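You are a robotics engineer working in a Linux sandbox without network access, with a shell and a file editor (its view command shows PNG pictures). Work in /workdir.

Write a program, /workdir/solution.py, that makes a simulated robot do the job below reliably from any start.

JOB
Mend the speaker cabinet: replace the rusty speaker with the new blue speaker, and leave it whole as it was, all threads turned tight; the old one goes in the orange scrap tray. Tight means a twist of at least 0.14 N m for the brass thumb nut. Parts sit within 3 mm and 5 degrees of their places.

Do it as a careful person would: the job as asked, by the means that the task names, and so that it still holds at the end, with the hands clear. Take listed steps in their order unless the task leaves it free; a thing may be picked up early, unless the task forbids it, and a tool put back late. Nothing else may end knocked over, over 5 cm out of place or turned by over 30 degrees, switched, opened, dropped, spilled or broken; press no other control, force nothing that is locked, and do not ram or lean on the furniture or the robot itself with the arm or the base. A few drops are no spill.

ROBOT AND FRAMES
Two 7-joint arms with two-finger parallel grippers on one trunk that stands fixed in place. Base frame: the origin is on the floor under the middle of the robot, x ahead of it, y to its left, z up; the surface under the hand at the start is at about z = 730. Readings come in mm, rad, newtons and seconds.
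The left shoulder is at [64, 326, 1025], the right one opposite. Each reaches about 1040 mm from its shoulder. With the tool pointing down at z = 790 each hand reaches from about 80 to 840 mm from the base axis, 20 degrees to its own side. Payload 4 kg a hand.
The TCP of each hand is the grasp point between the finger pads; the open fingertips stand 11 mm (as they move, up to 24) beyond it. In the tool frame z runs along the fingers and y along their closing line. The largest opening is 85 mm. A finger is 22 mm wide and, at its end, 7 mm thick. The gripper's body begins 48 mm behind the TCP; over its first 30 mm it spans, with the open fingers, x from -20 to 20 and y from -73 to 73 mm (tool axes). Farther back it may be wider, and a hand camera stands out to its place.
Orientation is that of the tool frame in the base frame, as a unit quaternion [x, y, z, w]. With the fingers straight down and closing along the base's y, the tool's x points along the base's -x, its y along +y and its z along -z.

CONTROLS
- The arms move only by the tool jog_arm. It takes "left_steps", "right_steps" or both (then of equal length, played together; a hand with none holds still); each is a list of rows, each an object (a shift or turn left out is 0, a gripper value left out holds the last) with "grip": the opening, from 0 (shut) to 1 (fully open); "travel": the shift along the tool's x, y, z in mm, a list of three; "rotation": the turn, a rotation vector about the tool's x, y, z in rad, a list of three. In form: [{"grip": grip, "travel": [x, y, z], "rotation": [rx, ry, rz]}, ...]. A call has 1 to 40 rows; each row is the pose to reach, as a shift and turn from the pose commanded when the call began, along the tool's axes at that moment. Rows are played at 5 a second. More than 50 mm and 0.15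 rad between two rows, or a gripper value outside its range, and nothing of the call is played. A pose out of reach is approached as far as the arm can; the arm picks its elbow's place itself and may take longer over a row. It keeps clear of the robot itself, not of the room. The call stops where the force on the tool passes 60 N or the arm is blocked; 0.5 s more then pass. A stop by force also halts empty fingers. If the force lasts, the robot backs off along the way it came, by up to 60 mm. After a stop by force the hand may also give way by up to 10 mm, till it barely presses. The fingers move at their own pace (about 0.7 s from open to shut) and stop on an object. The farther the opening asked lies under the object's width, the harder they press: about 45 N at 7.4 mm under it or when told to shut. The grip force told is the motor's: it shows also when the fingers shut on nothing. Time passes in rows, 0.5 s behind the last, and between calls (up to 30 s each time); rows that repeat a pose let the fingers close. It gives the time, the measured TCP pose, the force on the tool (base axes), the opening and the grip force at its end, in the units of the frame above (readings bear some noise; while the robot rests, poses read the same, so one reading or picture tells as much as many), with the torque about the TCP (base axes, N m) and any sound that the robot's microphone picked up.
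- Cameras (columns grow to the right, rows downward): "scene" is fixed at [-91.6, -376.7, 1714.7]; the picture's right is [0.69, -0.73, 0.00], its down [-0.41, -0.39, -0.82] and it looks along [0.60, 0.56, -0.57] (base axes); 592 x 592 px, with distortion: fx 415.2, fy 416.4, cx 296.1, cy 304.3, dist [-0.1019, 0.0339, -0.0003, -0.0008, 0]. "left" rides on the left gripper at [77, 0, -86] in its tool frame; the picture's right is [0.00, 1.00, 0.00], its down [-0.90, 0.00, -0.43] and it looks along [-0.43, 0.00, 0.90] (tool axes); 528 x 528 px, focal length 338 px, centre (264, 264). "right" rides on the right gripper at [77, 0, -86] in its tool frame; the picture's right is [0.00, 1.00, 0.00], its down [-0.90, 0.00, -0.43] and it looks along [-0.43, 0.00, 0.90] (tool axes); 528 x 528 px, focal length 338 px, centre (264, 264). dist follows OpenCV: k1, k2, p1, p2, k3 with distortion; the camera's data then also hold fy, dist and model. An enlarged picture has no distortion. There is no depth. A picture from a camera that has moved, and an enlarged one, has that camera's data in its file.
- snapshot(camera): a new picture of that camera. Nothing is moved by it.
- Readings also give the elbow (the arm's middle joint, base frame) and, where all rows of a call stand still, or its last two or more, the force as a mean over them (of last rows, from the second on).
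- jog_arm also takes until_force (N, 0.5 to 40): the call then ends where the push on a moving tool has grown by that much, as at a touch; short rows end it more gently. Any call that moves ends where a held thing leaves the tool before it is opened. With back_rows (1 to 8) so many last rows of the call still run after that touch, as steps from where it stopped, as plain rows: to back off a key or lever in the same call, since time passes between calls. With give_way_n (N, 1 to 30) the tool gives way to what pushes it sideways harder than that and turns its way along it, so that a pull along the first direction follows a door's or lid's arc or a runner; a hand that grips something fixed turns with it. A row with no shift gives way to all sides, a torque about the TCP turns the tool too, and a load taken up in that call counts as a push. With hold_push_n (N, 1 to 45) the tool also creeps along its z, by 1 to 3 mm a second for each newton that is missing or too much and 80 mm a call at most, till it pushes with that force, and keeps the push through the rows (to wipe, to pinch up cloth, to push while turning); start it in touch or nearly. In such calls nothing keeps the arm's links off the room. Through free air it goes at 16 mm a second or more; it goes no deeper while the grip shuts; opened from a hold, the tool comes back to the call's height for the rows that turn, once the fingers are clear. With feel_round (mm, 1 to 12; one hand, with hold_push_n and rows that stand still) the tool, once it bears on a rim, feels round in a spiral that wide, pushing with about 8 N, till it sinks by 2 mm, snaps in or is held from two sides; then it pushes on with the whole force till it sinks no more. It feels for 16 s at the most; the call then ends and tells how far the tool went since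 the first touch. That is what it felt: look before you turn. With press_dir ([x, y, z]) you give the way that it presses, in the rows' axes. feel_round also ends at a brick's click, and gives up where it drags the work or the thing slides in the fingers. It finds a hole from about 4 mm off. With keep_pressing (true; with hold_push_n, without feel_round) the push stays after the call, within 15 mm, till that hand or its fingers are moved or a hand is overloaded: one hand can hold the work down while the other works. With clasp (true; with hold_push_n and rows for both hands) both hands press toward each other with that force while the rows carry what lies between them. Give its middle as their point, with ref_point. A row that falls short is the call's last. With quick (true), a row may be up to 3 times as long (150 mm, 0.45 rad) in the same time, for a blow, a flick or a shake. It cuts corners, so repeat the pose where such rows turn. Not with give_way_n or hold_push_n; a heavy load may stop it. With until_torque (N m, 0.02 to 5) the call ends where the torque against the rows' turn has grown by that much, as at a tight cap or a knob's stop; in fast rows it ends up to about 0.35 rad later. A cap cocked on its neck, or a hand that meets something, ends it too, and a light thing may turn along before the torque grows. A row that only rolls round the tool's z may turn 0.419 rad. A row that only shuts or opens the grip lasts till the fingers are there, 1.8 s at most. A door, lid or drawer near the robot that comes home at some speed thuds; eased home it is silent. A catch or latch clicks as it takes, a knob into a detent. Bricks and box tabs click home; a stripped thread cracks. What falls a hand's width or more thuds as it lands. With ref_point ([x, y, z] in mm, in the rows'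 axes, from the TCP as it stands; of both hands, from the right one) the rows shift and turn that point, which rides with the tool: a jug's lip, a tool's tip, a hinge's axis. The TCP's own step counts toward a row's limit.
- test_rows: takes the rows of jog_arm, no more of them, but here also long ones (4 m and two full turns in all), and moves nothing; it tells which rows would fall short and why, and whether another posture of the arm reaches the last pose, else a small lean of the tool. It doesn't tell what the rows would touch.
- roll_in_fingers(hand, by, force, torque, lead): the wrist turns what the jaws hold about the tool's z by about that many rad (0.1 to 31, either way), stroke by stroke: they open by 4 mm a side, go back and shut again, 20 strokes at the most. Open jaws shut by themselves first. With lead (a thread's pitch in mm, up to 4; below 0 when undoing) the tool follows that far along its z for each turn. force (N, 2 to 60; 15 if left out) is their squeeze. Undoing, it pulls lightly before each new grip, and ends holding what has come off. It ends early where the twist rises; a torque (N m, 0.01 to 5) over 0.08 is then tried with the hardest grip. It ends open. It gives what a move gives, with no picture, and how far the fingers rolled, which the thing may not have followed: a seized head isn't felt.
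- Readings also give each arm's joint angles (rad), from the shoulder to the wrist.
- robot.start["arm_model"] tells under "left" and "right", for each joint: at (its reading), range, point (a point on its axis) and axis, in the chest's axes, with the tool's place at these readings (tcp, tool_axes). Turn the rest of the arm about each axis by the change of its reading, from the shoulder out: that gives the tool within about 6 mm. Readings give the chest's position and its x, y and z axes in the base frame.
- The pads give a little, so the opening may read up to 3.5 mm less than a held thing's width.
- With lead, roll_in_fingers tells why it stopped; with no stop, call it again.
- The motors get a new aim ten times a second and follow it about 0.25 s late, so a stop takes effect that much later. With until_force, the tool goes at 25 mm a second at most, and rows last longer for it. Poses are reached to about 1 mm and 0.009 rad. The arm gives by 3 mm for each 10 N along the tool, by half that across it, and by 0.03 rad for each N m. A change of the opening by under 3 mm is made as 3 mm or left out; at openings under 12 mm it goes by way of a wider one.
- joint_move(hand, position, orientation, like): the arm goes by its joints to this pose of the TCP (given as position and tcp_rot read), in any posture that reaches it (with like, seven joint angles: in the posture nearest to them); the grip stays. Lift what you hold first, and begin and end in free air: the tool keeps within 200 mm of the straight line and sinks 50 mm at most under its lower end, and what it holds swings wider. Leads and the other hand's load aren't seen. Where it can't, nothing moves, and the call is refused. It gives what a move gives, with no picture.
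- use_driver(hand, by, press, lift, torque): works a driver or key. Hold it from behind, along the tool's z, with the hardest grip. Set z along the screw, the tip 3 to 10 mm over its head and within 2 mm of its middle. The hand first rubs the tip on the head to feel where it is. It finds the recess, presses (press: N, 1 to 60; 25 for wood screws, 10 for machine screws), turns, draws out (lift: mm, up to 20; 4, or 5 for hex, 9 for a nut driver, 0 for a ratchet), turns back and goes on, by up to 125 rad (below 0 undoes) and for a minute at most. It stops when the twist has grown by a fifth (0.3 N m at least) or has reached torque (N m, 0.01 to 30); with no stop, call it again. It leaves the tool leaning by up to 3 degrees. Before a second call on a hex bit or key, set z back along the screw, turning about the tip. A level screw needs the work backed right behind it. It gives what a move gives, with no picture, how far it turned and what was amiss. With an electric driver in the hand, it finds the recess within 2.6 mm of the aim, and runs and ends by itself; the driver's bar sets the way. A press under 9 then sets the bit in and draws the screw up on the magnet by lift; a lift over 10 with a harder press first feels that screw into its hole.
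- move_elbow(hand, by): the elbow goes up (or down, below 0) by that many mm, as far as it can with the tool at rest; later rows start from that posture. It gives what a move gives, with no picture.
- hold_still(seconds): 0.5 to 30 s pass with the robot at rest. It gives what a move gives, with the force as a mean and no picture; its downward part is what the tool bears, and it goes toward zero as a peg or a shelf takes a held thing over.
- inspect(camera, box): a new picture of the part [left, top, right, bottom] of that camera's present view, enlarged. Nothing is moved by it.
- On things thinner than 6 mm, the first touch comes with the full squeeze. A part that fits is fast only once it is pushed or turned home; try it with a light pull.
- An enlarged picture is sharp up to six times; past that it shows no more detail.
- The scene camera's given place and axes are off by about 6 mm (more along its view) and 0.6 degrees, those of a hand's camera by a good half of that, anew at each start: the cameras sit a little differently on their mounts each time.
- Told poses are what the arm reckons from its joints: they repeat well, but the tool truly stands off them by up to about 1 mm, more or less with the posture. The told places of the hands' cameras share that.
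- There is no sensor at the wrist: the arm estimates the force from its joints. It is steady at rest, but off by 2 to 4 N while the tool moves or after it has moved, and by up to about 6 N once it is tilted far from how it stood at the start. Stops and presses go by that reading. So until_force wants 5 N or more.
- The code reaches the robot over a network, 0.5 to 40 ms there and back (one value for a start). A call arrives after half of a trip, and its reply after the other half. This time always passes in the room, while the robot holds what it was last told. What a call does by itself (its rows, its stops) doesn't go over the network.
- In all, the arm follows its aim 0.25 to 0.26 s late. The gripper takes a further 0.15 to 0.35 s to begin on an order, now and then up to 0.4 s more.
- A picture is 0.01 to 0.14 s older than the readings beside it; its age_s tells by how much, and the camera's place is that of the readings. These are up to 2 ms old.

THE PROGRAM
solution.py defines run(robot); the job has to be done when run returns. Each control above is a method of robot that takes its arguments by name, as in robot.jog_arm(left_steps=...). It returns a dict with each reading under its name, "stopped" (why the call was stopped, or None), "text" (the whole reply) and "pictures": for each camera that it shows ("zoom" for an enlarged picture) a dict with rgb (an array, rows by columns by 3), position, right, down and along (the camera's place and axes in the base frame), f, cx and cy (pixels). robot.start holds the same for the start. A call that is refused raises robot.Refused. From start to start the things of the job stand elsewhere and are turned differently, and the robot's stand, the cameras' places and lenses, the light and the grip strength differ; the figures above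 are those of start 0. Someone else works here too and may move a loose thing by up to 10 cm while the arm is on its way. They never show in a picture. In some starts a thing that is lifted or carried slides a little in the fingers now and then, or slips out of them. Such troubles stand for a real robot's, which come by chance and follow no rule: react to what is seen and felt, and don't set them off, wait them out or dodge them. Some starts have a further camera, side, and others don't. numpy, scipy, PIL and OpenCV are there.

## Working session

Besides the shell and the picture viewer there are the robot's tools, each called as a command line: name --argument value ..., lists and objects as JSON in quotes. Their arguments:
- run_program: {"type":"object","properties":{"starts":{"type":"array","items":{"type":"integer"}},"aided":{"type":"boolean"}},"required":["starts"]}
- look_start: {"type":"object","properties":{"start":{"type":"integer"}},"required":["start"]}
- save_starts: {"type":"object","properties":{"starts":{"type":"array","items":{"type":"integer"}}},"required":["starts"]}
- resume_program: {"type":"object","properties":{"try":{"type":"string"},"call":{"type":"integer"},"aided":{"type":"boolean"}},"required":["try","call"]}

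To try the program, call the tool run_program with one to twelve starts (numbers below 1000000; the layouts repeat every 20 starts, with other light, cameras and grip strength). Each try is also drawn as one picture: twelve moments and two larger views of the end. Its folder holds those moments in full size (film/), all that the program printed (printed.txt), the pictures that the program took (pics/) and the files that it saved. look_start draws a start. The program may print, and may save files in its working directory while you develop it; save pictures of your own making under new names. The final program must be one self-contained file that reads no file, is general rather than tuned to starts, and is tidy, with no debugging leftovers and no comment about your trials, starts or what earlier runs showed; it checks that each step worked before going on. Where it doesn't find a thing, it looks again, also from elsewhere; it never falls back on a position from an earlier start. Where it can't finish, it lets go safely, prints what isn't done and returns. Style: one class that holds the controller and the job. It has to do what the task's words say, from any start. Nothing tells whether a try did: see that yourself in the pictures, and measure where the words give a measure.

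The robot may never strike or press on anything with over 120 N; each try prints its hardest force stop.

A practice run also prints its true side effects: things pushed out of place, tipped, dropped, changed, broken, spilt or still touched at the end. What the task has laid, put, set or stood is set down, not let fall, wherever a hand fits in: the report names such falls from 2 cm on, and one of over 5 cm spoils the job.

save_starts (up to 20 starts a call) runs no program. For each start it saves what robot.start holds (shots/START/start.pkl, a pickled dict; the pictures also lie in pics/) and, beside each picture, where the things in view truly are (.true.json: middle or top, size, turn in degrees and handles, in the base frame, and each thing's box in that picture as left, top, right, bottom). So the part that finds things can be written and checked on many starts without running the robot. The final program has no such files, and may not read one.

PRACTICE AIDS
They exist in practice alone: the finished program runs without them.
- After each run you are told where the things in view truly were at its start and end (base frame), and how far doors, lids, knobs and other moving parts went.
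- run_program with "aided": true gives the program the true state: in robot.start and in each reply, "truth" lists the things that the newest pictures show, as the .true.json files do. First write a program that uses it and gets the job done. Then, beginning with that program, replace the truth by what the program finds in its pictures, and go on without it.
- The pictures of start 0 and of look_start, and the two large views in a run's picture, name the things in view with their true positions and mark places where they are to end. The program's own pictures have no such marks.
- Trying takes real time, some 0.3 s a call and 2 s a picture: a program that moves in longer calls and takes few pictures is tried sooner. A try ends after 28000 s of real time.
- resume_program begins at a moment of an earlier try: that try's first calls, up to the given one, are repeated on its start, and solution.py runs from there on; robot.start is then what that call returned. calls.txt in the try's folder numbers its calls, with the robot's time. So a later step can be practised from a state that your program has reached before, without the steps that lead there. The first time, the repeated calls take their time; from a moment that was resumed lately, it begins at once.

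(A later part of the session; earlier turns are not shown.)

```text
1164.5 move  [682.8 241.2 846.9] 90/0 err [0.8 0.2 4. ] [-0.1  0.2  0. ] F [-0.3, -0.6, 4.1] Tz 0.27 g 17.8 42.9 q4,7 1.045 -1.244 
1165.4 move  [683.  241.2 846.7] 90/0 err [1.  0.2 7.8] [-0.1  0.2  0. ] F [-2.1, -0.5, 9.9] Tz 0.27 g 17.8 42.8 q4,7 1.044 -1.246 
1166.3 move  [682.4 241.  846. ] 90/0 err [ 0.4  0.  11.1] [-0.1  0.1  0. ] F [-3.3, -0.1, 15.3] Tz 0.23 g 17.8 42.4 q4,7 1.051 -1.244 ['heard: snap']
1167.1 move  [682.4 241.  846. ] 90/0 err [0. 0. 0.] [-0.1  0.1  0. ] F [2.0, 0.1, 0.5] Tz 0.03 g 17.8 42.5 q4,7 1.052 -1.244 
1168.2 grip  [682.4 241.  846. ] 90/0 err [0. 0. 0.] [-0.1  0.1  0. ] F [2.3, 0.0, -0.2] Tz 0.29 g 40.2 0.0 q4,7 1.052 -1.244 
1169.1 move  [682.8 241.  906. ] 90/0 err [0.4 0.  0. ] [0.  0.2 0. ] F [1.5, -1.3, -0.7] Tz -0.1 g 40.2 0.0 q4,7 0.962 -1.293 
1172.8 move  [652.9 252.1 967.3] -25/25 err [ 0.3 -1.1  0.8] [ 0.1 -0.1 -0.3] F [1.5, 0.0, -1.2] Tz 0.06 g 85.0 0.1 q4,7 1.592 0.897 
    true brown back panel [682.0, 241.0, 818.0] -90.0 0

start 6: the program ran to its end; ended at 1154 s after 556 calls; force stops 0; side effects: none; picture: runs/010_start6/film.png
truly, at the start (base frame, mm): new blue speaker middle [736.0, -50.0, 766.0], turned -90.0 degrees; brass thumb nut middle [632.0, 239.0, 774.0], turned -90.0 degrees; brass thumb nut middle [632.0, 141.0, 774.0], turned -90.0 degrees; brown back panel middle [681.0, 190.0, 818.0], turned -90.0 degrees; rusty speaker middle [681.0, 190.0, 782.0], turned -90.0 degrees; cab scrap top [568.0, -120.0, 746.0], turned -90.0 degrees; orange scrap tray middle [568.0, -120.0, 756.0], turned -90.0 degrees; cream speaker cabinet middle [670.0, 190.0, 779.0], turned -90.0 degrees; speaker cabinet work board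 middle [646.0, 190.0, 744.0], turned -90.0 degrees
truly, at the end (base frame, mm): new blue speaker middle [681.0, 188.0, 782.0], turned -89.0 degrees; brass thumb nut middle [730.0, 140.0, 774.0], turned -98.0 degrees; brown back panel middle [681.0, 189.0, 818.0], turned -90.0 degrees; rusty speaker middle [568.0, -121.0, 770.0], turned 180.0 degrees; cab scrap top [568.0, -120.0, 746.0], turned -90.0 degrees; cream speaker cabinet middle [670.0, 189.0, 779.0], turned -90.0 degrees; speaker cabinet work board middle [646.0, 189.0, 744.0], turned -90.0 degrees; speaker cabinet leaflet middle [991.0, 177.0, 863.0], turned -100.0 degrees; orange scrap tray middle [568.0, -120.0, 756.0], turned -90.0 degrees; purple jack plug middle [840.0, 472.0, 736.0], turned 180.0 degrees; black power plug middle [840.0, -80.0, 736.0], turned 0.0 degrees; black power plug middle [882.0, -80.0, 736.0], turned 0.0 degrees
 cream speaker cabinet [670.0, 189.0, 779.0] -90.0 0
1131.5 move  [684.  475.8 905.8] 0/25 err [0.3 0.8 0.3] [-0.1 -0.1 -0.2] F [1.0, -1.3, -0.8] Tz 0.18 g 84.8 0.0 q4,7 1.534 0.934 
    true brown back panel [715.0, 474.0, 757.0] -90.0 0
1134.5 move  [715.4 474.  820.2] 90/0 err [0.4 0.  0.2] [-0.2  0.1  0.2] F [0.2, 0.4, 0.4] Tz -0.1 g 38.8 0.1 q4,7 0.813 -0.986 
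    true brown back panel [715.0, 474.0, 757.0] -90.0 0
1135.8 move  [715.  474.3 781.3] 90/0 err [ 0.   0.3 -0.7] [-0.2  0.1 -0.1] F [-0.6, -0.8, 0.0] Tz -0.12 g 38.8 0.0 q4,7 0.85 -0.958 
1137.1 grip  [715.  474.4 781.5] 90/0 err [ 0.   0.4 -0.5] [-0.2  0.1 -0.1] F [-1.3, -0.3, 0.6] Tz -0.16 g 18.0 51.3 q4,7 0.85 -0.958 
1138.2 move  [715.3 474.1 861.3] 90/0 err [ 0.3  0.1 -0.7] [-0.2  0.2 -0.1] F [-0.8, -0.4, -2.0] Tz 0.09 g 18.0 51.9 q4,7 0.756 -1.012 
1140.7 move  [681.  188.5 861.5] 90/0 err [ 0.  -0.5 -0.5] [ 0.   0.2 -0.2] F [-1.2, 0.4, -2.2] Tz 0.04 g 18.0 51.7 q4,7 0.984 -1.344 
1141.4 move  [680.9 189.2 861.8] 90/0 err [-0.1  0.2 -0.2] [-0.2  0.1 -0.2] F [-1.1, 0.0, -2.2] Tz 0.03 g 18.0 52.0 q4,7 0.988 -1.342 
    true brown back panel [681.0, 189.0, 837.0] -90.0 0
1144.4 move  [681.1 189.  843.9] 90/0 err [0.1 0.  0. ] [-0.2  0.1 -0.2] F [-1.3, -0.9, 0.8] Tz 0.04 g 18.0 51.5 q4,7 1.009 -1.332 ["stopped in row 12 (left hand): the force on the tool changed by as much as was asked; the commanded pose now lies on the row's line, as far along as t"]
    true brown back panel [681.0, 189.0, 819.0] -90.0 0
1145.3 move  [681.1 189.1 843.8] 90/0 err [0.1 0.1 3.9] [-0.2  0.1 -0.2] F [-2.1, -2.0, 5.1] Tz 0.05 g 18.0 51.9 q4,7 1.009 -1.332 
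1146.2 move  [681.1 189.  843.7] 90/0 err [0.1 0.  7.8] [-0.3  0.  -0.2] F [-1.3, -1.8, 10.2] Tz 0.05 g 18.0 51.8 q4,7 1.009 -1.332 
1147.1 move  [680.8 188.6 842.7] 90/0 err [-0.2 -0.4 10.8] [-0.3  0.  -0.2] F [-3.4, -1.2, 13.5] Tz 0.06 g 18.0 51.8 q4,7 1.014 -1.33 ['heard: snap']
1147.8 move  [680.8 188.6 842.7] 90/0 err [0. 0. 0.] [-0.3  0.  -0.2] F [0.4, -2.7, 0.0] Tz -0.19 g 18.0 51.3 q4,7 1.016 -1.33 
1148.9 grip  [680.2 189.7 842.6] 90/0 err [-0.6  1.1 -0.1] [-0.  -0.2 -0.2] F [-0.3, 0.0, -0.6] Tz -0.14 g 40.0 0.1 q4,7 1.023 -1.33 
1150.0 move  [680.3 190.  903.1] 90/0 err [-0.5  1.4  0.4] [-0.  -0.2 -0.2] F [-0.6, 0.9, -1.1] Tz -0.17 g 40.0 0.1 q4,7 0.935 -1.377 
1153.5 move  [652.1 203.3 967.1] -25/25 err [-0.5  0.1  0.6] [ 0.3 -0.4  0. ] F [0.5, -1.1, -3.4] Tz 0.04 g 85.2 0.1 q4,7 1.581 0.798 
    true brown back panel [681.0, 189.0, 818.0] -90.0 0

start 7: the program ran to its end; ended at 1360 s after 652 calls; force stops 0; side effects: none; picture: runs/010_start7/film.png
truly, at the start (base frame, mm): new blue speaker middle [760.0, -193.0, 766.0], turned 170.0 degrees; brass thumb nut middle [632.0, 139.0, 774.0], turned -90.0 degrees; brass thumb nut middle [632.0, 41.0, 774.0], turned -90.0 degrees; brown back panel middle [681.0, 90.0, 818.0], turned -90.0 degrees; rusty speaker middle [681.0, 90.0, 782.0], turned -90.0 degrees; cab scrap top [568.0, -220.0, 746.0], turned -90.0 degrees; orange scrap tray middle [568.0, -220.0, 756.0], turned -90.0 degrees; cream speaker cabinet middle [670.0, 90.0, 779.0], turned -90.0 degrees; speaker cabinet work board middle [646.0, 90.0, 744.0], turned -90.0 degrees
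truly, at the end (base frame, mm): new blue speaker middle [680.0, 91.0, 782.0], turned -180.0 degrees; brass thumb nut middle [730.0, 41.0, 774.0], turned -102.0 degrees; brown back panel middle [681.0, 90.0, 818.0], turned -90.0 degrees; rusty speaker middle [568.0, -221.0, 770.0], turned 180.0 degrees; cab scrap top [568.0, -220.0, 746.0], turned -90.0 degrees; cream speaker cabinet middle [670.0, 90.0, 779.0], turned -90.0 degrees; speaker cabinet work board middle [647.0, 90.0, 744.0], turned -90.0 degrees; speaker cabinet leaflet middle [985.0, 100.0, 863.0], turned -84.0 degrees; orange scrap tray middle [568.0, -220.0, 756.0], turned -90.0 degrees; black power plug middle [840.0, -180.0, 736.0], turned 0.0 degrees; black power plug middle [882.0, -180.0, 736.0], turned 0.0 degrees
 g 29.3 0.0 q4,7 0.899 0.545 
1336.6 move  [652.1 102.7 900.4] -25/25 err [-0.3 -0.6  0.9] [ 0.1 -0.2  0.2] F [0.5, -2.8, 1.1] Tz 0.24 g 84.7 0.1 q4,7 1.583 0.602 
    true cream speaker cabinet [670.0, 90.0, 779.0] -90.0 0
1338.5 move  [682.7 374.6 906.7] 0/25 err [-1.  -0.4  1.2] [-0.  -0.1  0.1] F [1.2, -3.1, 1.3] Tz 0.36 g 84.7 0.1 q4,7 1.611 0.658 
    true brown back panel [716.0, 374.0, 757.0] -90.0 0
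1341.6 move  [715.  374.3 821.2] 90/0 err [-1.   0.3  1.2] [0.  0.2 0.3] F [-1.5, -0.9, -0.1] Tz 0.15 g 38.9 0.2 q4,7 0.909 -1.114 
    true brown back panel [716.0, 374.0, 757.0] -90.0 0
1342.9 move  [714.4 373.9 783. ] 90/0 err [-1.6 -0.1  1. ] [0.  0.2 0.2] F [0.6, -1.8, 1.0] Tz 0.06 g 38.9 0.1 q4,7 0.942 -1.096 
1344.2 grip  [714.4 373.8 783.1] 90/0 err [-1.6 -0.2  1.1] [0.  0.2 0.2] F [-0.7, -2.8, 0.9] Tz 0.1 g 18.0 51.6 q4,7 0.944 -1.096 
1345.3 move  [714.7 374.  863.3] 90/0 err [-1.3  0.   1.3] [0.  0.3 0.2] F [-0.6, -0.9, -1.5] Tz -0.05 g 18.0 51.5 q4,7 0.857 -1.14 
1347.9 move  [681.3  90.  862.7] 90/0 err [0.3 0.  0.7] [0.  0.2 0.2] F [-0.1, -1.0, -2.0] Tz 0.14 g 18.0 52.6 q4,7 0.789 -1.599 
    true brown back panel [681.0, 90.0, 836.0] -90.0 0
1350.8 move  [681.5  89.1 845.5] 90/0 err [ 0.5 -0.9  0. ] [0.  0.2 0.2] F [-0.4, -3.0, 0.8] Tz 0.33 g 18.0 51.9 q4,7 0.817 -1.585 ["stopped in row 11 (left hand): the force on the tool changed by as much as was asked; the commanded pose now lies on the row's line, as far along as t"]
    true brown back panel [681.0, 90.0, 819.0] -90.0 0
1351.7 move  [681.4  89.6 845.4] 90/0 err [ 0.4 -0.4  3.9] [0.  0.2 0.2] F [-0.9, -3.0, 3.8] Tz 0.3 g 18.0 52.2 q4,7 0.817 -1.585 
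1352.6 move  [681.6  89.5 845.1] 90/0 err [ 0.6 -0.5  7.6] [-0.2  0.   0.2] F [-0.9, -3.4, 8.1] Tz 0.35 g 18.0 52.0 q4,7 0.82 -1.583 
1353.5 move  [681.2  89.4 844.3] 90/0 err [ 0.2 -0.6 10.8] [0.  0.2 0.2] F [-3.9, -0.1, 13.6] Tz 0.26 g 18.0 52.1 q4,7 0.82 -1.585 ['heard: snap']
1354.2 move  [681.2  89.4 844.3] 90/0 err [0. 0. 0.] [0.  0.2 0.2] F [-1.0, -1.7, 0.9] Tz 0.1 g 18.0 51.7 q4,7 0.82 -1.585 
1355.5 grip  [681.2  89.4 844.3] 90/0 err [0. 0. 0.] [0.  0.2 0.2] F [-0.1, -1.4, 0.0] Tz 0.33 g 40.1 0.1 q4,7 0.82 -1.585 
1356.4 move  [681.   89.1 904.3] 90/0 err [-0.2 -0.3  0. ] [0.1 0.1 0.2] F [1.4, -2.6, 0.6] Tz 0.09 g 40.1 0.1 q4,7 0.712 -1.637 
1359.9 move  [652.4 102.7 966.6] -25/25 err [-0.2 -0.5  0.1] [ 0.4  0.1 -0. ] F [-0.3, -2.7, 0.9] Tz 0.28 g 84.7 0.0 q4,7 1.478 0.525 
    true brown back panel [681.0, 90.0, 818.0] -90.0 0

start 8: the program crashed; ended at 621 s after 293 calls; force stops 3, the hardest at 86 N; side effects: cab case tipped; cab case on the floor; cab case was pushed out of place; picture: runs/010_start8/film.png
truly, at the start (base frame, mm): new blue speaker middle [759.0, -155.0, 766.0], turned -79.0 degrees; brass thumb nut middle [632.0, 189.0, 774.0], turned -90.0 degrees; brass thumb nut middle [632.0, 91.0, 774.0], turned -90.0 degrees; brown back panel middle [681.0, 140.0, 818.0], turned -90.0 degrees; rusty speaker middle [681.0, 140.0, 782.0], turned -90.0 degrees; cab scrap top [568.0, -170.0, 746.0], turned -90.0 degrees; orange scrap tray middle [568.0, -170.0, 756.0], turned -90.0 degrees; cream speaker cabinet middle [670.0, 140.0, 779.0], turned -90.0 degrees; speaker cabinet work board middle [646.0, 140.0, 744.0], turned -90.0 degrees; black power plug middle [840.0, -130.0, 736.0], turned 0.0 degrees
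truly, at the end (base frame, mm): new blue speaker middle [759.0, -155.0, 766.0], turned -79.0 degrees; brown back panel middle [779.0, 570.0, 751.0], turned -123.0 degrees; rusty speaker middle [276.0, -29.0, 125.0], turned -115.0 degrees; cab scrap top [451.0, -3.0, 4.0], turned -98.0 degrees; speaker cabinet work board middle [647.0, 139.0, 744.0], turned -90.0 degrees; speaker cabinet leaflet middle [968.0, 156.0, 863.0], turned -89.0 degrees; black power plug middle [882.0, -130.0, 736.0], turned 0.0 degrees
 -1.4] F [-14.8, -2.4, -11.1] Tz 0.09 g 0.0 31.7 q4,7 1.953 0.866 ['stops so far: 4, the hardest at 86 N']
    true new blue speaker [759.0, -155.0, 766.0] -79.0 0
 609.0 move  [ 384.1 -160.9  825.8] -57/35 err [-14.9  -0.    4.5] [ 0.6  0.2 -1.4] F [-17.2, -0.3, -4.2] Tz 0.16 g 0.0 32.1 q4,7 1.958 0.862 ['stops so far: 4, the hardest at 86 N']
 610.1 move  [ 381.8 -162.6  822. ] -57/35 err [-17.2  -1.7   5.7] [ 0.6 -0.  -1.7] F [-18.9, -1.0, -0.7] Tz 0.02 g 0.0 32.3 q4,7 1.962 0.857 ['stops so far: 4, the hardest at 86 N']
 611.3 move  [ 379.5 -163.3  817.4] -57/35 err [-19.5  -2.4   6.1] [ 0.7 -0.1 -1.7] F [-23.3, -0.3, 0.9] Tz 0.2 g 0.0 32.1 q4,7 1.967 0.852 ['stops so far: 4, the hardest at 86 N']
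 612.0 move  [ 385.  -160.1  822.3] -57/35 err [-14.    0.8  -4. ] [ 1.1  0.7 -1.3] F [-14.7, -1.7, -16.3] Tz 0.21 g 0.0 32.3 q4,7 1.953 0.859 ['stops so far: 4, the hardest at 86 N']
 612.7 move  [ 386.4 -159.4  826.1] -57/35 err [-12.6   1.5  -4.2] [ 1.2  0.6 -1.1] F [-13.6, -0.9, -16.0] Tz 0.25 g 0.0 31.5 q4,7 1.951 0.859 ['stops so far: 4, the hardest at 86 N']
 613.5 move  [ 385.7 -159.1  825.9] -57/35 err [-13.3   1.8  -0.4] [ 1.   0.4 -1.1] F [-15.2, 0.3, -11.2] Tz 0.32 g 0.0 32.0 q4,7 1.955 0.855 ['stops so far: 4, the hardest at 86 N']
 615.9 grip  [ 369.9 -162.7  821.4] -57/35 err [-29.1  -1.8  -4.9] [ 1.4  1.2 -1.4] F [-18.0, -5.5, -5.7] Tz 0.54 g 84.2 0.2 q4,7 1.963 0.845 ['stops so far: 4, the hardest at 86 N']
 617.0 move  [ 398.1 -161.1  904.3] -57/35 err [-0.9 -0.2  8. ] [ 0.2 -0.6 -0.2] F [-2.1, -2.1, -1.4] Tz 0.34 g 85.1 0.1 q4,7 1.897 0.78 ['heard: thud, thud', 'stops so far: 4, the hardest at 86 N']
 620.3 move  [652.5 152.3 865.7] -25/25 err [ 0.3 -1.1 11.2] [ 0.2 -0.4 -0.5] F [-2.4, -0.9, -1.8] Tz 0.13 g 85.1 0.0 q4,7 1.67 0.799 ['stops so far: 4, the hardest at 86 N']
 621.3 still [652.5 152.4 865.8] -25/25 err [ 0.3 -1.  11.3] [ 0.2 -0.4 -0.5] F [-2.7, -1.1, -2.0] Tz 0.15 g 85.1 0.1 q4,7 1.67 0.799 ['stops so far: 4, the hardest at 86 N']
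    true new blue speaker [759.0, -155.0, 766.0] -79.0 0
   not seen cream
Traceback (most recent call last):
  File "solution.py", line 175, in run
    K,_=c.tr('cream'); B=K+[11,0,0]
                         ~^~~~~~~~~
TypeError: unsupported operand type(s) for +: 'NoneType' and 'list'

start 9: the program ran to its end; ended at 1065 s after 501 calls; force stops 0; side effects: none; picture: runs/010_start9/film.png
truly, at the start (base frame, mm): new blue speaker middle [741.0, -134.0, 766.0], turned -115.0 degrees; brass thumb nut middle [632.0, 189.0, 774.0], turned -90.0 degrees; brass thumb nut middle [632.0, 91.0, 774.0], turned -90.0 degrees; brown back panel middle [681.0, 140.0, 818.0], turned -90.0 degrees; rusty speaker middle [681.0, 140.0, 782.0], turned -90.0 degrees; cab scrap top [568.0, -170.0, 746.0], turned -90.0 degrees; orange scrap tray middle [568.0, -170.0, 756.0], turned -90.0 degrees; cream speaker cabinet middle [670.0, 140.0, 779.0], turned -90.0 degrees; speaker cabinet work board middle [646.0, 140.0, 744.0], turned -90.0 degrees
truly, at the end (base frame, mm): new blue speaker middle [682.0, 140.0, 782.0], turned 180.0 degrees; brass thumb nut middle [632.0, 189.0, 774.0], turned -87.0 degrees; brass thumb nut middle [620.0, 411.0, 754.0], turned -172.0 degrees; brass thumb nut middle [632.0, 91.0, 774.0], turned -97.0 degrees; brass thumb nut middle [730.0, 91.0, 774.0], turned -117.0 degrees; brown back panel middle [681.0, 141.0, 819.0], turned -90.0 degrees; rusty speaker middle [568.0, -170.0, 770.0], turned -180.0 degrees; cab scrap top [568.0, -170.0, 746.0], turned -90.0 degrees; cream speaker cabinet middle [670.0, 140.0, 779.0], turned -90.0 degrees; speaker cabinet work board middle [646.0, 140.0, 744.0], turned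 -90.0 degrees; speaker cabinet leaflet middle [958.0, 133.0, 863.0], turned -89.0 degrees; orange scrap tray middle [568.0, -170.0, 756.0], turned -90.0 degrees; purple jack plug middle [840.0, 422.0, 736.0], turned -180.0 degrees; black power plug middle [840.0, -129.0, 736.0], turned 0.0 degrees; purple jack plug middle [882.0, 422.0, 736.0], turned 180.0 degrees; black power plug middle [882.0, -129.0, 736.0], turned 0.0 degrees
3] Tz -0.02 g 17.9 43.5 q4,7 0.908 -1.016 
1043.7 move  [714.3 425.3 861.5] 90/0 err [ 0.3  0.3 -0.5] [ 0.2  0.3 -0.4] F [0.5, 0.6, -3.3] Tz -0.03 g 17.9 43.4 q4,7 0.822 -1.065 
1046.2 move  [680.6 139.4 861.7] 90/0 err [-0.4 -0.6 -0.3] [ 0.2  0.2 -0.4] F [1.1, 2.1, -1.6] Tz -0.05 g 17.9 44.1 q4,7 0.904 -1.464 
1046.9 move  [681.3 140.1 862.7] 90/0 err [0.3 0.1 0.7] [ 0.2 -0.3  0.2] F [0.5, 2.3, -1.9] Tz 0.04 g 17.9 44.0 q4,7 0.916 -1.466 
    true brown back panel [682.0, 140.0, 837.0] -90.0 0
1049.8 move  [681.  141.1 846.1] 90/0 err [0.  1.1 0. ] [-0.6 -0.6  0.2] F [1.2, 1.7, 0.0] Tz 0.08 g 17.9 43.4 q4,7 0.96 -1.443 ["stopped in row 11 (left hand): the force on the tool changed by as much as was asked; the commanded pose now lies on the row's line, as far along as t"]
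    true brown back panel [682.0, 140.0, 821.0] -90.0 1
1050.7 move  [681.3 141.  846.1] 90/0 err [0.3 1.  4. ] [-0.6 -0.3  0.2] F [-1.9, 4.2, 4.7] Tz 0.06 g 17.9 43.8 q4,7 0.948 -1.449 
1051.7 move  [681.4 140.9 846.1] 90/0 err [0.4 0.9 8. ] [-0.5 -0.3  0.2] F [-3.5, 4.7, 8.8] Tz -0.02 g 17.9 44.1 q4,7 0.946 -1.449 
1052.6 move  [681.4 140.9 846.1] 90/0 err [ 0.4  0.9 12. ] [-0.6 -0.4  0.2] F [-5.3, 5.0, 14.5] Tz 0.02 g 17.9 43.6 q4,7 0.946 -1.45 
1053.6 move  [681.4 140.9 846.1] 90/0 err [ 0.4  0.9 16. ] [-0.6 -0.4  0.2] F [-7.2, 5.5, 20.2] Tz 0.02 g 17.9 43.8 q4,7 0.946 -1.45 
1054.5 move  [681.5 140.8 846.1] 90/0 err [ 0.5  0.8 20. ] [-0.5 -0.5  0.2] F [-9.2, 5.9, 25.6] Tz 0.0 g 17.9 44.1 q4,7 0.946 -1.45 
1055.4 move  [681.4 140.6 846. ] 90/0 err [ 0.4  0.6 23.9] [-0.5 -0.5  0.2] F [-10.5, 5.3, 31.1] Tz 0.05 g 17.9 43.4 q4,7 0.948 -1.45 
1056.4 move  [681.5 140.6 845.9] 90/0 err [ 0.5  0.6 27.8] [-0.6 -0.6  0.2] F [-12.9, 5.9, 36.6] Tz 0.05 g 17.9 43.6 q4,7 0.949 -1.45 
1057.3 move  [681.9 140.5 844.4] 90/0 err [ 0.9  0.5 30.3] [-0.6 -0.6  0.2] F [-14.6, 6.8, 40.8] Tz -0.03 g 17.9 43.8 q4,7 0.953 -1.449 
1058.1 move  [682.3 140.3 844.9] 90/0 err [ 0.4 -0.2  0.5] [-0.6 -0.2  0.2] F [0.5, 2.7, 0.1] Tz -0.02 g 17.9 43.8 q4,7 0.942 -1.454 
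1059.4 grip  [681.8 141.4 845.1] 90/0 err [-0.1  0.9  0.7] [-0.1 -0.2  0.2] F [1.4, 1.3, -0.4] Tz 0.08 g 40.3 0.0 q4,7 0.937 -1.459 
1060.3 move  [681.7 141.3 904.7] 90/0 err [-0.2  0.8  0.3] [-0.1 -0.2  0.2] F [0.0, 1.9, -0.8] Tz 0.05 g 40.3 0.0 q4,7 0.845 -1.497 
1064.7 move  [652.4 153.6 965.9] -25/25 err [-0.2  0.4 -0.6] [-0.1 -0.2  0.3] F [1.6, 2.3, 0.4] Tz -0.29 g 85.1 0.0 q4,7 1.546 0.646 
    true brown back panel [681.0, 141.0, 819.0] -90.0 0

start 10: the program ran to its end; ended at 1193 s after 564 calls; force stops 0; side effects: none; picture: runs/010_start10/film.png
truly, at the start (base frame, mm): new blue speaker middle [743.0, -79.0, 766.0], turned -17.0 degrees; brass thumb nut middle [632.0, 239.0, 774.0], turned -90.0 degrees; brass thumb nut middle [632.0, 141.0, 774.0], turned -90.0 degrees; brown back panel middle [681.0, 190.0, 818.0], turned -90.0 degrees; rusty speaker middle [681.0, 190.0, 782.0], turned -90.0 degrees; cab scrap top [568.0, -120.0, 746.0], turned -90.0 degrees; orange scrap tray middle [568.0, -120.0, 756.0], turned -90.0 degrees; cream speaker cabinet middle [670.0, 190.0, 779.0], turned -90.0 degrees; speaker cabinet work board middle [646.0, 190.0, 744.0], turned -90.0 degrees
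truly, at the end (base frame, mm): new blue speaker middle [681.0, 190.0, 782.0], turned -90.0 degrees; brass thumb nut middle [632.0, 239.0, 774.0], turned -77.0 degrees; brass thumb nut middle [632.0, 141.0, 774.0], turned -92.0 degrees; brass thumb nut middle [730.0, 141.0, 774.0], turned 116.0 degrees; brown back panel middle [681.0, 190.0, 818.0], turned -90.0 degrees; rusty speaker middle [569.0, -121.0, 770.0], turned -180.0 degrees; cab scrap top [568.0, -120.0, 746.0], turned -90.0 degrees; cream speaker cabinet middle [670.0, 190.0, 779.0], turned -90.0 degrees; speaker cabinet work board middle [646.0, 190.0, 744.0], turned -90.0 degrees; speaker cabinet leaflet middle [950.0, 205.0, 863.0], turned -95.0 degrees; orange scrap tray middle [568.0, -120.0, 756.0], turned -90.0 degrees; purple jack plug middle [840.0, 472.0, 736.0], turned -180.0 degrees; black power plug middle [840.0, -79.0, 736.0], turned 0.0 degrees; purple jack plug middle [882.0, 472.0, 736.0], turned 180.0 degrees; black power plug middle [882.0, -79.0, 736.0], turned 0.0 degrees
67.5 move  [652.4 203.5 898.4] -25/25 err [ 0.   0.2 -1.1] [ 0.  -0.1  0.2] F [1.3, -0.6, -1.2] Tz -0.15 g 84.9 0.1 q4,7 1.649 0.161 
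    true cream speaker cabinet [670.0, 190.0, 779.0] -90.0 0
1169.5 move  [683.8 474.7 904.9] 0/25 err [ 0.1 -0.3 -0.6] [-0.2 -0.1 -0. ] F [0.5, -2.5, -0.2] Tz 0.05 g 84.9 0.0 q4,7 1.511 0.243 
    true brown back panel [715.0, 475.0, 757.0] -90.0 0
1172.4 move  [715.5 474.9 819.9] 90/0 err [ 0.5 -0.1 -0.1] [-0.1 -0.1  0. ] F [1.4, -1.2, 0.5] Tz -0.17 g 38.4 0.0 q4,7 0.803 -1.241 
    true brown back panel [715.0, 475.0, 757.0] -90.0 0
1173.9 move  [715.2 475.2 781.2] 90/0 err [ 0.2  0.2 -0.8] [-0.1 -0.1 -0.2] F [0.3, -1.1, 0.4] Tz 0.0 g 38.4 0.1 q4,7 0.84 -1.232 
1175.2 grip  [715.2 475.2 781.4] 90/0 err [ 0.2  0.2 -0.6] [-0.1 -0.1 -0.1] F [-0.5, -1.8, 1.9] Tz 0.03 g 18.0 43.1 q4,7 0.838 -1.232 
1176.3 move  [715.  475.4 861.5] 90/0 err [ 0.   0.4 -0.5] [-0.2  0.  -0.2] F [1.1, -1.7, -1.8] Tz 0.01 g 18.0 42.8 q4,7 0.745 -1.248 
1179.6 move  [680.7 190.1 861.6] 90/0 err [-0.3  0.1 -0.4] [-0.  -0.2 -0.2] F [0.0, -0.7, -1.8] Tz -0.07 g 18.0 43.3 q4,7 0.977 -1.656 
    true brown back panel [681.0, 189.0, 837.0] -90.0 0
1182.5 move  [680.9 190.5 843.8] 90/0 err [-0.1  0.5  0. ] [-0.  -0.2 -0.2] F [0.7, -0.8, 1.0] Tz 0.12 g 18.0 42.9 q4,7 0.998 -1.651 ["stopped in row 12 (left hand): the force on the tool changed by as much as was asked; the commanded pose now lies on the row's line, as far along as t"]
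    true brown back panel [681.0, 190.0, 819.0] -90.0 0
1183.4 move  [681.2 190.5 843.7] 90/0 err [0.2 0.5 3.9] [-0.  -0.2 -0.2] F [0.0, -0.6, 4.9] Tz 0.13 g 18.0 43.1 q4,7 0.997 -1.651 
1184.3 move  [681.4 190.5 843.5] 90/0 err [0.4 0.5 7.7] [-0.  -0.2 -0.2] F [-2.5, 0.1, 10.6] Tz 0.11 g 18.0 42.8 q4,7 0.995 -1.651 
1185.3 move  [681.  190.8 842.7] 90/0 err [ 0.   0.8 10.9] [-0.  -0.2 -0.2] F [-4.3, 0.3, 16.3] Tz 0.01 g 18.0 42.8 q4,7 1.0 -1.651 ['heard: snap']
1186.0 move  [681.  190.8 842.7] 90/0 err [0. 0. 0.] [-0.  -0.2 -0.2] F [0.7, -0.9, 2.6] Tz 0.1 g 18.0 42.8 q4,7 1.0 -1.651 
1187.3 grip  [681.  190.8 842.7] 90/0 err [0. 0. 0.] [-0.  -0.2 -0.2] F [1.6, -1.0, 1.4] Tz 0.06 g 40.5 0.0 q4,7 1.002 -1.651 
1189.0 move  [680.9 189.5 901.8] 90/0 err [-0.1 -1.3 -0.9] [-0.  -0.2 -0.2] F [0.8, -0.6, -0.2] Tz 0.05 g 40.5 0.1 q4,7 0.913 -1.669 
1192.6 move  [652.  202.8 966.2] -25/25 err [-0.6 -0.4 -0.3] [ 0.3 -0.2 -0. ] F [0.4, -1.7, -1.2] Tz -0.16 g 85.2 0.1 q4,7 1.555 0.209 
    true brown back panel [681.0, 190.0, 818.0] -90.0 0

start 11: the program ran to its end; ended at 1152 s after 540 calls; force stops 0; side effects: none; picture: runs/010_start11/film.png
truly, at the start (base frame, mm): new blue speaker middle [755.0, -169.0, 766.0], turned 72.0 degrees; brass thumb nut middle [632.0, 189.0, 774.0], turned -90.0 degrees; brass thumb nut middle [632.0, 91.0, 774.0], turned -90.0 degrees; brown back panel middle [681.0, 140.0, 818.0], turned -90.0 degrees; rusty speaker middle [681.0, 140.0, 782.0], turned -90.0 degrees; cab scrap top [568.0, -170.0, 746.0], turned -90.0 degrees; cream speaker cabinet middle [670.0, 140.0, 779.0], turned -90.0 degrees; speaker cabinet work board middle [646.0, 140.0, 744.0], turned -90.0 degrees; orange scrap tray middle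 [568.0, -170.0, 756.0], turned -90.0 degrees
truly, at the end (base frame, mm): new blue speaker middle [681.0, 141.0, 782.0], turned 90.0 degrees; brass thumb nut middle [632.0, 189.0, 774.0], turned -92.0 degrees; brass thumb nut middle [632.0, 91.0, 774.0], turned -101.0 degrees; brass thumb nut middle [730.0, 91.0, 774.0], turned -102.0 degrees; brown back panel middle [681.0, 140.0, 818.0], turned -90.0 degrees; rusty speaker middle [568.0, -170.0, 770.0], turned -180.0 degrees; cab scrap top [568.0, -170.0, 746.0], turned -90.0 degrees; cream speaker cabinet middle [670.0, 140.0, 779.0], turned -90.0 degrees; speaker cabinet work board middle [646.0, 140.0, 744.0], turned -90.0 degrees; speaker cabinet leaflet middle [995.0, 137.0, 863.0], turned -89.0 degrees; orange scrap tray middle [568.0, -170.0, 756.0], turned -90.0 degrees; purple jack plug middle [840.0, 422.0, 736.0], turned 180.0 degrees; black power plug middle [840.0, -130.0, 736.0], turned 0.0 degrees; black power plug middle [882.0, -130.0, 736.0], turned 0.0 degrees
 q4,7 0.3 0.365 
1129.0 move  [652.2 152.6 900.4] -25/25 err [-0.2 -0.7  0.9] [ 0.  -0.2 -0.3] F [1.4, 0.1, 1.2] Tz -0.05 g 85.3 0.0 q4,7 1.635 0.771 
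    true cream speaker cabinet [670.0, 140.0, 779.0] -90.0 0
1130.9 move  [683.7 424.9 905.6] 0/25 err [ 0.  -0.1  0.1] [-0.2 -0.1 -0. ] F [1.4, 2.4, 0.9] Tz -0.1 g 85.3 0.1 q4,7 1.581 0.794 
    true brown back panel [716.0, 425.0, 757.0] -90.0 0
1134.0 move  [716.3 425.  820.4] 90/0 err [0.3 0.  0.4] [0. 0. 0.] F [1.4, 1.1, 2.6] Tz 0.1 g 38.3 0.0 q4,7 0.873 -1.044 
    true brown back panel [716.0, 425.0, 757.0] -90.0 0
1135.5 move  [715.7 425.1 782.1] 90/0 err [-0.3  0.1  0.1] [ 0.1  0.1 -0.2] F [-0.5, 3.2, 2.7] Tz -0.03 g 38.3 0.0 q4,7 0.906 -1.019 
1136.8 grip  [715.6 425.1 782.3] 90/0 err [-0.4  0.1  0.3] [ 0.1  0.1 -0.2] F [-0.8, 2.9, 2.7] Tz 0.01 g 18.0 41.7 q4,7 0.908 -1.019 
1137.8 move  [715.9 425.4 862.2] 90/0 err [-0.1  0.4  0.2] [0.1 0.2 0. ] F [0.3, 2.5, -2.2] Tz -0.01 g 18.0 41.8 q4,7 0.817 -1.072 
1140.3 move  [680.6 140.  862.2] 90/0 err [-0.4  0.   0.2] [ 0.2  0.1 -0.2] F [-0.8, 0.8, -1.0] Tz -0.09 g 18.0 41.6 q4,7 0.909 -1.464 
    true brown back panel [681.0, 140.0, 837.0] -90.0 0
1143.0 move  [681.1 140.  844.6] 90/0 err [0.1 0.  0. ] [ 0.1  0.1 -0.2] F [-0.6, 1.4, 3.4] Tz 0.02 g 18.0 42.1 q4,7 0.93 -1.456 ["stopped in row 11 (left hand): the force on the tool changed by as much as was asked; the commanded pose now lies on the row's line, as far along as t"]
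    true brown back panel [681.0, 140.0, 819.0] -90.0 0
1144.0 move  [681.2 139.9 844.5] 90/0 err [ 0.2 -0.1  3.9] [ 0.1  0.1 -0.2] F [-1.8, 1.7, 7.3] Tz 0.03 g 18.0 41.9 q4,7 0.93 -1.456 
1144.9 move  [681.4 140.  844.3] 90/0 err [0.4 0.  7.7] [ 0.   0.  -0.1] F [-3.6, 2.1, 13.0] Tz 0.02 g 18.0 41.4 q4,7 0.929 -1.456 
1145.8 move  [680.9 140.4 843.5] 90/0 err [-0.1  0.4 10.9] [ 0.   0.  -0.1] F [-5.1, 2.4, 18.1] Tz -0.1 g 18.0 41.9 q4,7 0.934 -1.454 ['heard: snap']
1146.5 move  [680.9 140.4 843.5] 90/0 err [0. 0. 0.] [ 0.   0.  -0.1] F [-0.8, 1.1, 3.7] Tz 0.2 g 18.0 41.7 q4,7 0.935 -1.454 
1147.6 grip  [680.9 140.4 843.5] 90/0 err [0. 0. 0.] [ 0.   0.  -0.1] F [-0.5, 1.7, 2.9] Tz 0.05 g 40.3 0.0 q4,7 0.935 -1.454 
1148.6 move  [680.9 140.3 903.6] 90/0 err [ 0.  -0.1  0.1] [ 0.1 -0.1  0. ] F [0.4, 3.3, 1.2] Tz 0.06 g 40.3 0.0 q4,7 0.843 -1.501 
1152.2 move  [652.9 153.  967.1] -25/25 err [ 0.3 -0.2  0.6] [ 0.1 -0.4 -0. ] F [2.5, 2.2, 0.6] Tz -0.16 g 85.3 0.1 q4,7 1.545 0.653 
    true brown back panel [681.0, 140.0, 818.0] -90.0 0

start 17: the program ran to its end; ended at 1212 s after 572 calls; force stops 0; side effects: none; picture: runs/010_start17/film.png
truly, at the start (base frame, mm): new blue speaker middle [773.0, -102.0, 766.0], turned 91.0 degrees; brass thumb nut middle [632.0, 189.0, 774.0], turned -90.0 degrees; brass thumb nut middle [632.0, 91.0, 774.0], turned -90.0 degrees; brown back panel middle [681.0, 140.0, 818.0], turned -90.0 degrees; rusty speaker middle [681.0, 140.0, 782.0], turned -90.0 degrees; cab scrap top [568.0, -170.0, 746.0], turned -90.0 degrees; orange scrap tray middle [568.0, -170.0, 756.0], turned -90.0 degrees; cream speaker cabinet middle [670.0, 140.0, 779.0], turned -90.0 degrees; black power plug middle [840.0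, -130.0, 736.0], turned 0.0 degrees; speaker cabinet work board middle [646.0, 140.0, 744.0], turned -90.0 degrees
truly, at the end (base frame, mm): new blue speaker middle [680.0, 140.0, 782.0], turned 91.0 degrees; brass thumb nut middle [631.0, 189.0, 774.0], turned -92.0 degrees; brass thumb nut middle [597.0, 72.0, 767.0], turned 18.0 degrees; brass thumb nut middle [729.0, 91.0, 774.0], turned -119.0 degrees; brown back panel middle [680.0, 140.0, 818.0], turned -90.0 degrees; rusty speaker middle [569.0, -171.0, 770.0], turned 180.0 degrees; cab scrap top [568.0, -170.0, 746.0], turned -90.0 degrees; cream speaker cabinet middle [669.0, 140.0, 779.0], turned -90.0 degrees; speaker cabinet work board middle [646.0, 140.0, 744.0], turned -90.0 degrees; speaker cabinet leaflet middle [956.0, 142.0, 863.0], turned -88.0 degrees; orange scrap tray middle [568.0, -170.0, 756.0], turned -90.0 degrees; purple jack plug middle [840.0, 422.0, 736.0], turned 180.0 degrees; black power plug middle [840.0, -130.0, 736.0], turned 0.0 degrees; purple jack plug middle [882.0, 422.0, 736.0], turned 180.0 degrees; black power plug middle [882.0, -130.0, 736.0], turned 0.0 degrees
 -0.2] F [1.0, 0.0, 0.3] Tz 0.05 g 84.6 0.1 q4,7 1.573 0.771 
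    true brown back panel [714.0, 424.0, 757.0] -90.0 0
1192.1 move  [714.3 423.6 820.3] 90/0 err [ 0.3 -0.4  0.3] [-0.2  0.1 -0.1] F [-1.4, 1.8, 0.2] Tz 0.03 g 38.2 0.0 q4,7 0.883 -1.049 
    true brown back panel [714.0, 424.0, 757.0] -90.0 0
1193.4 move  [713.9 424.2 782. ] 90/0 err [-0.1  0.2  0. ] [-0.1  0.1 -0.3] F [0.9, 2.3, 3.3] Tz 0.23 g 38.2 0.0 q4,7 0.918 -1.019 
1194.5 grip  [713.9 424.2 782.2] 90/0 err [-0.1  0.2  0.2] [-0.1  0.1 -0.3] F [0.9, 2.7, 3.2] Tz 0.27 g 17.9 43.2 q4,7 0.92 -1.019 
1195.6 move  [713.8 424.  861.8] 90/0 err [-0.2  0.  -0.2] [-0.1  0.1 -0.2] F [0.9, 1.7, -2.5] Tz 0.06 g 17.9 44.2 q4,7 0.831 -1.07 
1198.2 move  [679.6 139.6 861.7] 90/0 err [-0.4 -0.4 -0.3] [-0.1  0.1 -0.2] F [0.0, 1.0, -2.6] Tz 0.07 g 17.9 43.4 q4,7 0.916 -1.475 
1198.9 move  [680.2 140.1 862.6] 90/0 err [0.2 0.1 0.6] [-0.1  0.1 -0.2] F [-1.1, 0.8, -1.0] Tz 0.09 g 17.9 43.8 q4,7 0.911 -1.477 
    true brown back panel [680.0, 140.0, 837.0] -90.0 0
1202.1 move  [680.4 139.6 845. ] 90/0 err [ 0.4 -0.4  0. ] [-0.1  0.1 -0.2] F [0.0, 1.9, 1.5] Tz 0.07 g 17.9 43.7 q4,7 0.935 -1.457 ["stopped in row 13 (left hand): the force on the tool changed by as much as was asked; the commanded pose now lies on the row's line, as far along as t"]
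    true brown back panel [680.0, 140.0, 819.0] -90.0 0
1203.0 move  [680.4 139.9 844.9] 90/0 err [ 0.4 -0.1  3.9] [-0.1  0.1 -0.2] F [-1.1, 2.1, 7.1] Tz 0.05 g 17.9 43.8 q4,7 0.935 -1.457 
1203.9 move  [680.9 139.8 844.8] 90/0 err [ 0.9 -0.2  7.8] [-0.1  0.1 -0.2] F [-2.3, 2.3, 11.2] Tz 0.07 g 17.9 43.5 q4,7 0.932 -1.459 
1204.8 move  [681.2 140.2 844.4] 90/0 err [ 1.2  0.2 11.4] [-0.2  0.  -0.2] F [-3.2, 1.9, 16.4] Tz 0.06 g 17.9 43.6 q4,7 0.935 -1.456 
1205.7 move  [680.6 140.1 843.6] 90/0 err [ 0.6  0.1 14.6] [-0.1 -0.1 -0.2] F [-5.8, 3.1, 21.2] Tz 0.01 g 17.9 43.4 q4,7 0.939 -1.457 ['heard: snap']
1206.4 move  [680.6 140.1 843.6] 90/0 err [0. 0. 0.] [-0.1 -0.1 -0.2] F [-2.1, 1.3, 1.4] Tz 0.17 g 17.9 44.1 q4,7 0.941 -1.457 
1207.5 grip  [680.8 140.3 843.3] 90/0 err [ 0.2  0.2 -0.3] [0.1 0.1 0.1] F [0.7, 2.4, 1.1] Tz 0.08 g 40.6 0.2 q4,7 0.935 -1.466 
1208.4 move  [680.9 140.7 903.4] 90/0 err [ 0.3  0.6 -0.2] [0.1 0.1 0.1] F [0.9, 1.2, -0.4] Tz 0.03 g 40.6 0.1 q4,7 0.843 -1.511 
1212.1 move  [652.4 153.  966.5] -25/25 err [-0.2 -0.2 -0. ] [ 0.3 -0.1  0.2] F [1.6, 1.4, 0.8] Tz -0.07 g 85.0 0.1 q4,7 1.539 0.614 
    true brown back panel [680.0, 140.0, 818.0] -90.0 0

start 19: the program ran to its end; ended at 1337 s after 650 calls; force stops 3, the hardest at 68 N; side effects: none; picture: runs/010_start19/film.png
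truly, at the start (base frame, mm): new blue speaker middle [789.0, -217.0, 766.0], turned 161.0 degrees; brass thumb nut middle [632.0, 139.0, 774.0], turned -90.0 degrees; brass thumb nut middle [632.0, 41.0, 774.0], turned -90.0 degrees; brown back panel middle [681.0, 90.0, 818.0], turned -90.0 degrees; rusty speaker middle [681.0, 90.0, 782.0], turned -90.0 degrees; cab scrap top [568.0, -220.0, 746.0], turned -90.0 degrees; orange scrap tray middle [568.0, -220.0, 756.0], turned -90.0 degrees; cream speaker cabinet middle [670.0, 90.0, 779.0], turned -90.0 degrees; speaker cabinet work board middle [646.0, 90.0, 744.0], turned -90.0 degrees
truly, at the end (base frame, mm): new blue speaker middle [671.0, 13.0, 785.0], turned -69.0 degrees; brass thumb nut middle [632.0, 159.0, 767.0], turned 23.0 degrees; brass thumb nut middle [752.0, 113.0, 767.0], turned 173.0 degrees; brown back panel middle [678.0, 72.0, 824.0], turned -90.0 degrees; rusty speaker middle [564.0, -239.0, 770.0], turned 180.0 degrees; cab scrap top [562.0, -236.0, 746.0], turned -90.0 degrees; cream speaker cabinet middle [666.0, 72.0, 779.0], turned -90.0 degrees; speaker cabinet work board middle [642.0, 73.0, 744.0], turned -90.0 degrees; speaker cabinet leaflet middle [993.0, 97.0, 863.0], turned -89.0 degrees; black power plug middle [840.0, -179.0, 736.0], turned 0.0 degrees; orange scrap tray middle [562.0, -236.0, 756.0], turned -90.0 degrees; black power plug middle [882.0, -179.0, 736.0], turned 0.0 degrees
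54.4] 90/0 err [-0.2 -0.7  0. ] [-0.4  0.2 -0.2] F [-0.3, -0.3, -2.0] Tz -0.04 g 18.0 45.6 q4,7 0.78 -1.766 ['stops so far: 5, the hardest at 68 N', "stopped in row 7 (left hand): the force on the tool changed by as much as was asked; the commanded pose now lies on the row's line, as far along as th"]
    true brown back panel [677.0, 71.0, 830.0] -90.0 1
1324.5 move  [677.3  72.1 852.6] 90/0 err [0.3 0.1 2.2] [-0.8  0.3  0. ] F [-1.4, 2.4, 1.9] Tz -0.1 g 18.0 45.6 q4,7 0.782 -1.763 ['stops so far: 5, the hardest at 68 N']
1325.5 move  [677.8  72.8 848.6] 90/0 err [0.8 0.8 2.2] [-0.2  0.1  0.1] F [-1.1, 1.9, 3.2] Tz -0.06 g 18.0 45.4 q4,7 0.784 -1.77 ['stops so far: 5, the hardest at 68 N']
1326.4 move  [677.8  72.8 848.5] 90/0 err [0.8 0.8 6.1] [-0.2  0.   0.1] F [-2.7, 2.8, 8.1] Tz -0.05 g 18.0 46.4 q4,7 0.787 -1.77 ['stops so far: 5, the hardest at 68 N']
1327.3 move  [677.8  72.8 848.5] 90/0 err [ 0.8  0.8 10.1] [-0.2  0.   0.1] F [-4.6, 3.5, 13.4] Tz -0.03 g 18.0 46.3 q4,7 0.787 -1.77 ['stops so far: 5, the hardest at 68 N']
1328.2 move  [677.9  72.7 848.5] 90/0 err [ 0.9  0.7 14.1] [-0.2  0.   0.1] F [-6.7, 4.5, 19.1] Tz -0.03 g 18.0 45.5 q4,7 0.785 -1.77 ['stops so far: 5, the hardest at 68 N']
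1329.1 move  [677.9  72.7 848.5] 90/0 err [ 0.9  0.7 18.1] [-0.2 -0.1  0.1] F [-6.0, 3.8, 23.3] Tz -0.01 g 18.0 45.7 q4,7 0.787 -1.77 ['stops so far: 5, the hardest at 68 N']
1330.0 move  [678.   72.7 848.5] 90/0 err [ 1.   0.7 22.1] [-0.2 -0.2  0.1] F [-8.2, 4.9, 28.5] Tz -0.02 g 18.0 45.8 q4,7 0.789 -1.77 ['stops so far: 5, the hardest at 68 N']
1330.9 move  [678.   72.7 848.5] 90/0 err [ 1.   0.7 26.1] [-0.2 -0.3  0.1] F [-10.7, 5.8, 33.9] Tz 0.0 g 18.0 46.2 q4,7 0.792 -1.768 ['stops so far: 5, the hardest at 68 N']
1331.6 move  [678.3  72.6 848.6] 90/0 err [ 0.3 -0.1  0.1] [-0.1  0.1  0.2] F [-0.8, 0.4, 0.4] Tz -0.05 g 18.0 45.7 q4,7 0.778 -1.772 ['stops so far: 5, the hardest at 68 N']
1332.8 grip  [678.2  72.5 848. ] 90/0 err [ 0.2 -0.2 -0.5] [-0.1  0.1  0.2] F [-0.8, 0.4, 0.3] Tz -0.13 g 40.5 0.1 q4,7 0.78 -1.772 ['stops so far: 5, the hardest at 68 N']
1333.7 move  [678.1  72.6 909.3] 90/0 err [ 0.1 -0.1  0.8] [-0.1  0.1  0.2] F [-0.7, 0.8, -1.7] Tz -0.06 g 40.5 0.0 q4,7 0.668 -1.803 ['stops so far: 5, the hardest at 68 N']
1337.3 move  [652.2 103.3 967.2] -25/25 err [-0.4  0.1  0.7] [-0.3 -0.1 -0. ] F [-1.2, -1.6, -1.0] Tz 0.13 g 85.3 0.1 q4,7 1.471 0.173 ['stops so far: 5, the hardest at 68 N']
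    true brown back panel [678.0, 72.0, 824.0] -90.0 3

start 34: the program ran to its end; ended at 1330 s after 644 calls; force stops 0; side effects: none; picture: runs/010_start34/film.png
truly, at the start (base frame, mm): new blue speaker middle [736.0, -200.0, 766.0], turned -90.0 degrees; brass thumb nut middle [632.0, 89.0, 774.0], turned -90.0 degrees; brass thumb nut middle [632.0, -9.0, 774.0], turned -90.0 degrees; brown back panel middle [681.0, 40.0, 818.0], turned -90.0 degrees; rusty speaker middle [681.0, 40.0, 782.0], turned -90.0 degrees; cab scrap top [568.0, -270.0, 746.0], turned -90.0 degrees; orange scrap tray middle [568.0, -270.0, 756.0], turned -90.0 degrees; cream speaker cabinet middle [670.0, 40.0, 779.0], turned -90.0 degrees; speaker cabinet work board middle [646.0, 40.0, 744.0], turned -90.0 degrees
truly, at the end (base frame, mm): new blue speaker middle [681.0, 38.0, 782.0], turned -91.0 degrees; brass thumb nut middle [631.0, 88.0, 774.0], turned -112.0 degrees; brass thumb nut middle [627.0, 342.0, 751.0], turned 129.0 degrees; brass thumb nut middle [729.0, -11.0, 774.0], turned 89.0 degrees; brown back panel middle [680.0, 39.0, 818.0], turned -90.0 degrees; rusty speaker middle [567.0, -273.0, 770.0], turned -180.0 degrees; cab scrap top [568.0, -270.0, 746.0], turned -90.0 degrees; cream speaker cabinet middle [669.0, 39.0, 779.0], turned -90.0 degrees; speaker cabinet work board middle [646.0, 39.0, 744.0], turned -90.0 degrees; speaker cabinet leaflet middle [960.0, 33.0, 863.0], turned -90.0 degrees; orange scrap tray middle [568.0, -270.0, 756.0], turned -90.0 degrees; purple jack plug middle [840.0, 322.0, 736.0], turned 180.0 degrees; black power plug middle [840.0, -230.0, 736.0], turned 0.0 degrees; purple jack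 plug middle [882.0, 322.0, 736.0], turned 180.0 degrees; black power plug middle [882.0, -230.0, 736.0], turned 0.0 degrees
 898.8] -25/25 err [-0.3 -1.1 -0.7] [ 0.1 -0.1  0.4] F [-2.1, -1.2, -1.8] Tz -0.04 g 85.3 0.1 q4,7 1.487 -0.059 
    true cream speaker cabinet [669.0, 39.0, 779.0] -90.0 0
1306.1 move  [681.1 323.7 906.2] 0/25 err [-2.6 -1.3  0.7] [0.1 0.  0.2] F [-1.5, -0.7, -0.5] Tz -0.02 g 85.3 0.1 q4,7 1.604 0.0 
    true brown back panel [716.0, 325.0, 757.0] -90.0 0
1309.8 move  [713.1 324.9 820.8] 90/0 err [-2.9 -0.1  0.8] [ 0.3 -0.   0.3] F [-1.3, -0.6, -1.2] Tz 0.14 g 37.9 0.1 q4,7 0.923 -1.386 
    true brown back panel [716.0, 325.0, 757.0] -90.0 0
1311.2 move  [713.3 325.4 781.8] 90/0 err [-2.7  0.4 -0.2] [0.3 0.2 0.3] F [-1.3, -1.1, -0.6] Tz -0.06 g 37.9 0.0 q4,7 0.953 -1.375 
1312.5 grip  [713.3 325.5 783.4] 90/0 err [-2.7  0.5  1.4] [ 0.3 -0.2  0.3] F [-0.7, -0.9, -0.5] Tz -0.14 g 18.1 51.3 q4,7 0.958 -1.374 
1314.2 move  [714.  323.7 862.9] 90/0 err [-2.  -1.3  0.9] [0.4 0.1 0.3] F [-0.5, -0.2, -2.5] Tz 0.09 g 18.1 52.2 q4,7 0.866 -1.405 
1316.8 move  [679.6  38.8 861.7] 90/0 err [-0.4 -0.2 -0.3] [0.2 0.1 0.5] F [-1.6, 0.5, -2.6] Tz -0.06 g 18.1 51.4 q4,7 0.632 -1.881 
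1318.3 move  [679.7  39.1 862.1] 90/0 err [-0.3  0.1  0.1] [-0.1  0.1 -0.2] F [-0.3, 0.5, -2.0] Tz -0.07 g 18.1 51.6 q4,7 0.635 -1.869 
    true brown back panel [679.0, 38.0, 836.0] -90.0 0
1321.3 move  [680.   39.3 845.4] 90/0 err [0.  0.3 0. ] [ 0.4 -0.2 -0.2] F [-1.3, 0.0, 0.4] Tz -0.08 g 18.1 52.1 q4,7 0.667 -1.866 ["stopped in row 12 (left hand): the force on the tool changed by as much as was asked; the commanded pose now lies on the row's line, as far along as t"]
    true brown back panel [680.0, 38.0, 819.0] -90.0 0
1322.3 move  [679.9  39.3 845.2] 90/0 err [-0.1  0.3  3.8] [ 0.4 -0.2 -0.2] F [-0.9, 0.4, 4.1] Tz -0.07 g 18.1 51.5 q4,7 0.668 -1.866 
1323.2 move  [680.2  39.8 844.3] 90/0 err [0.2 0.8 6.9] [ 0.3 -0.3 -0.1] F [-0.3, 1.2, 7.4] Tz -0.07 g 18.1 52.0 q4,7 0.674 -1.864 ['heard: snap']
1323.9 move  [680.1  39.9 844.3] 90/0 err [-0.1  0.1  0. ] [ 0.2 -0.4 -0.1] F [2.9, -0.7, -2.9] Tz -0.13 g 18.1 51.8 q4,7 0.679 -1.861 
1325.9 grip  [680.1  39.9 844.3] 90/0 err [-0.1  0.1  0. ] [ 0.2 -0.3 -0.1] F [-0.7, -0.4, -1.8] Tz -0.02 g 40.0 0.1 q4,7 0.677 -1.862 
1326.8 move  [679.5  40.2 904. ] 90/0 err [-0.7  0.4 -0.3] [-0.3 -0.3 -0.1] F [-1.1, -0.4, -2.6] Tz -0.01 g 40.0 0.1 q4,7 0.569 -1.881 
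1330.4 move  [652.   53.3 966.8] -25/25 err [-0.6  0.1  0.3] [-0.  -0.3 -0.3] F [-1.5, -0.4, -1.1] Tz -0.15 g 85.3 0.0 q4,7 1.401 0.012 
    true brown back panel [680.0, 39.0, 818.0] -90.0 0
```

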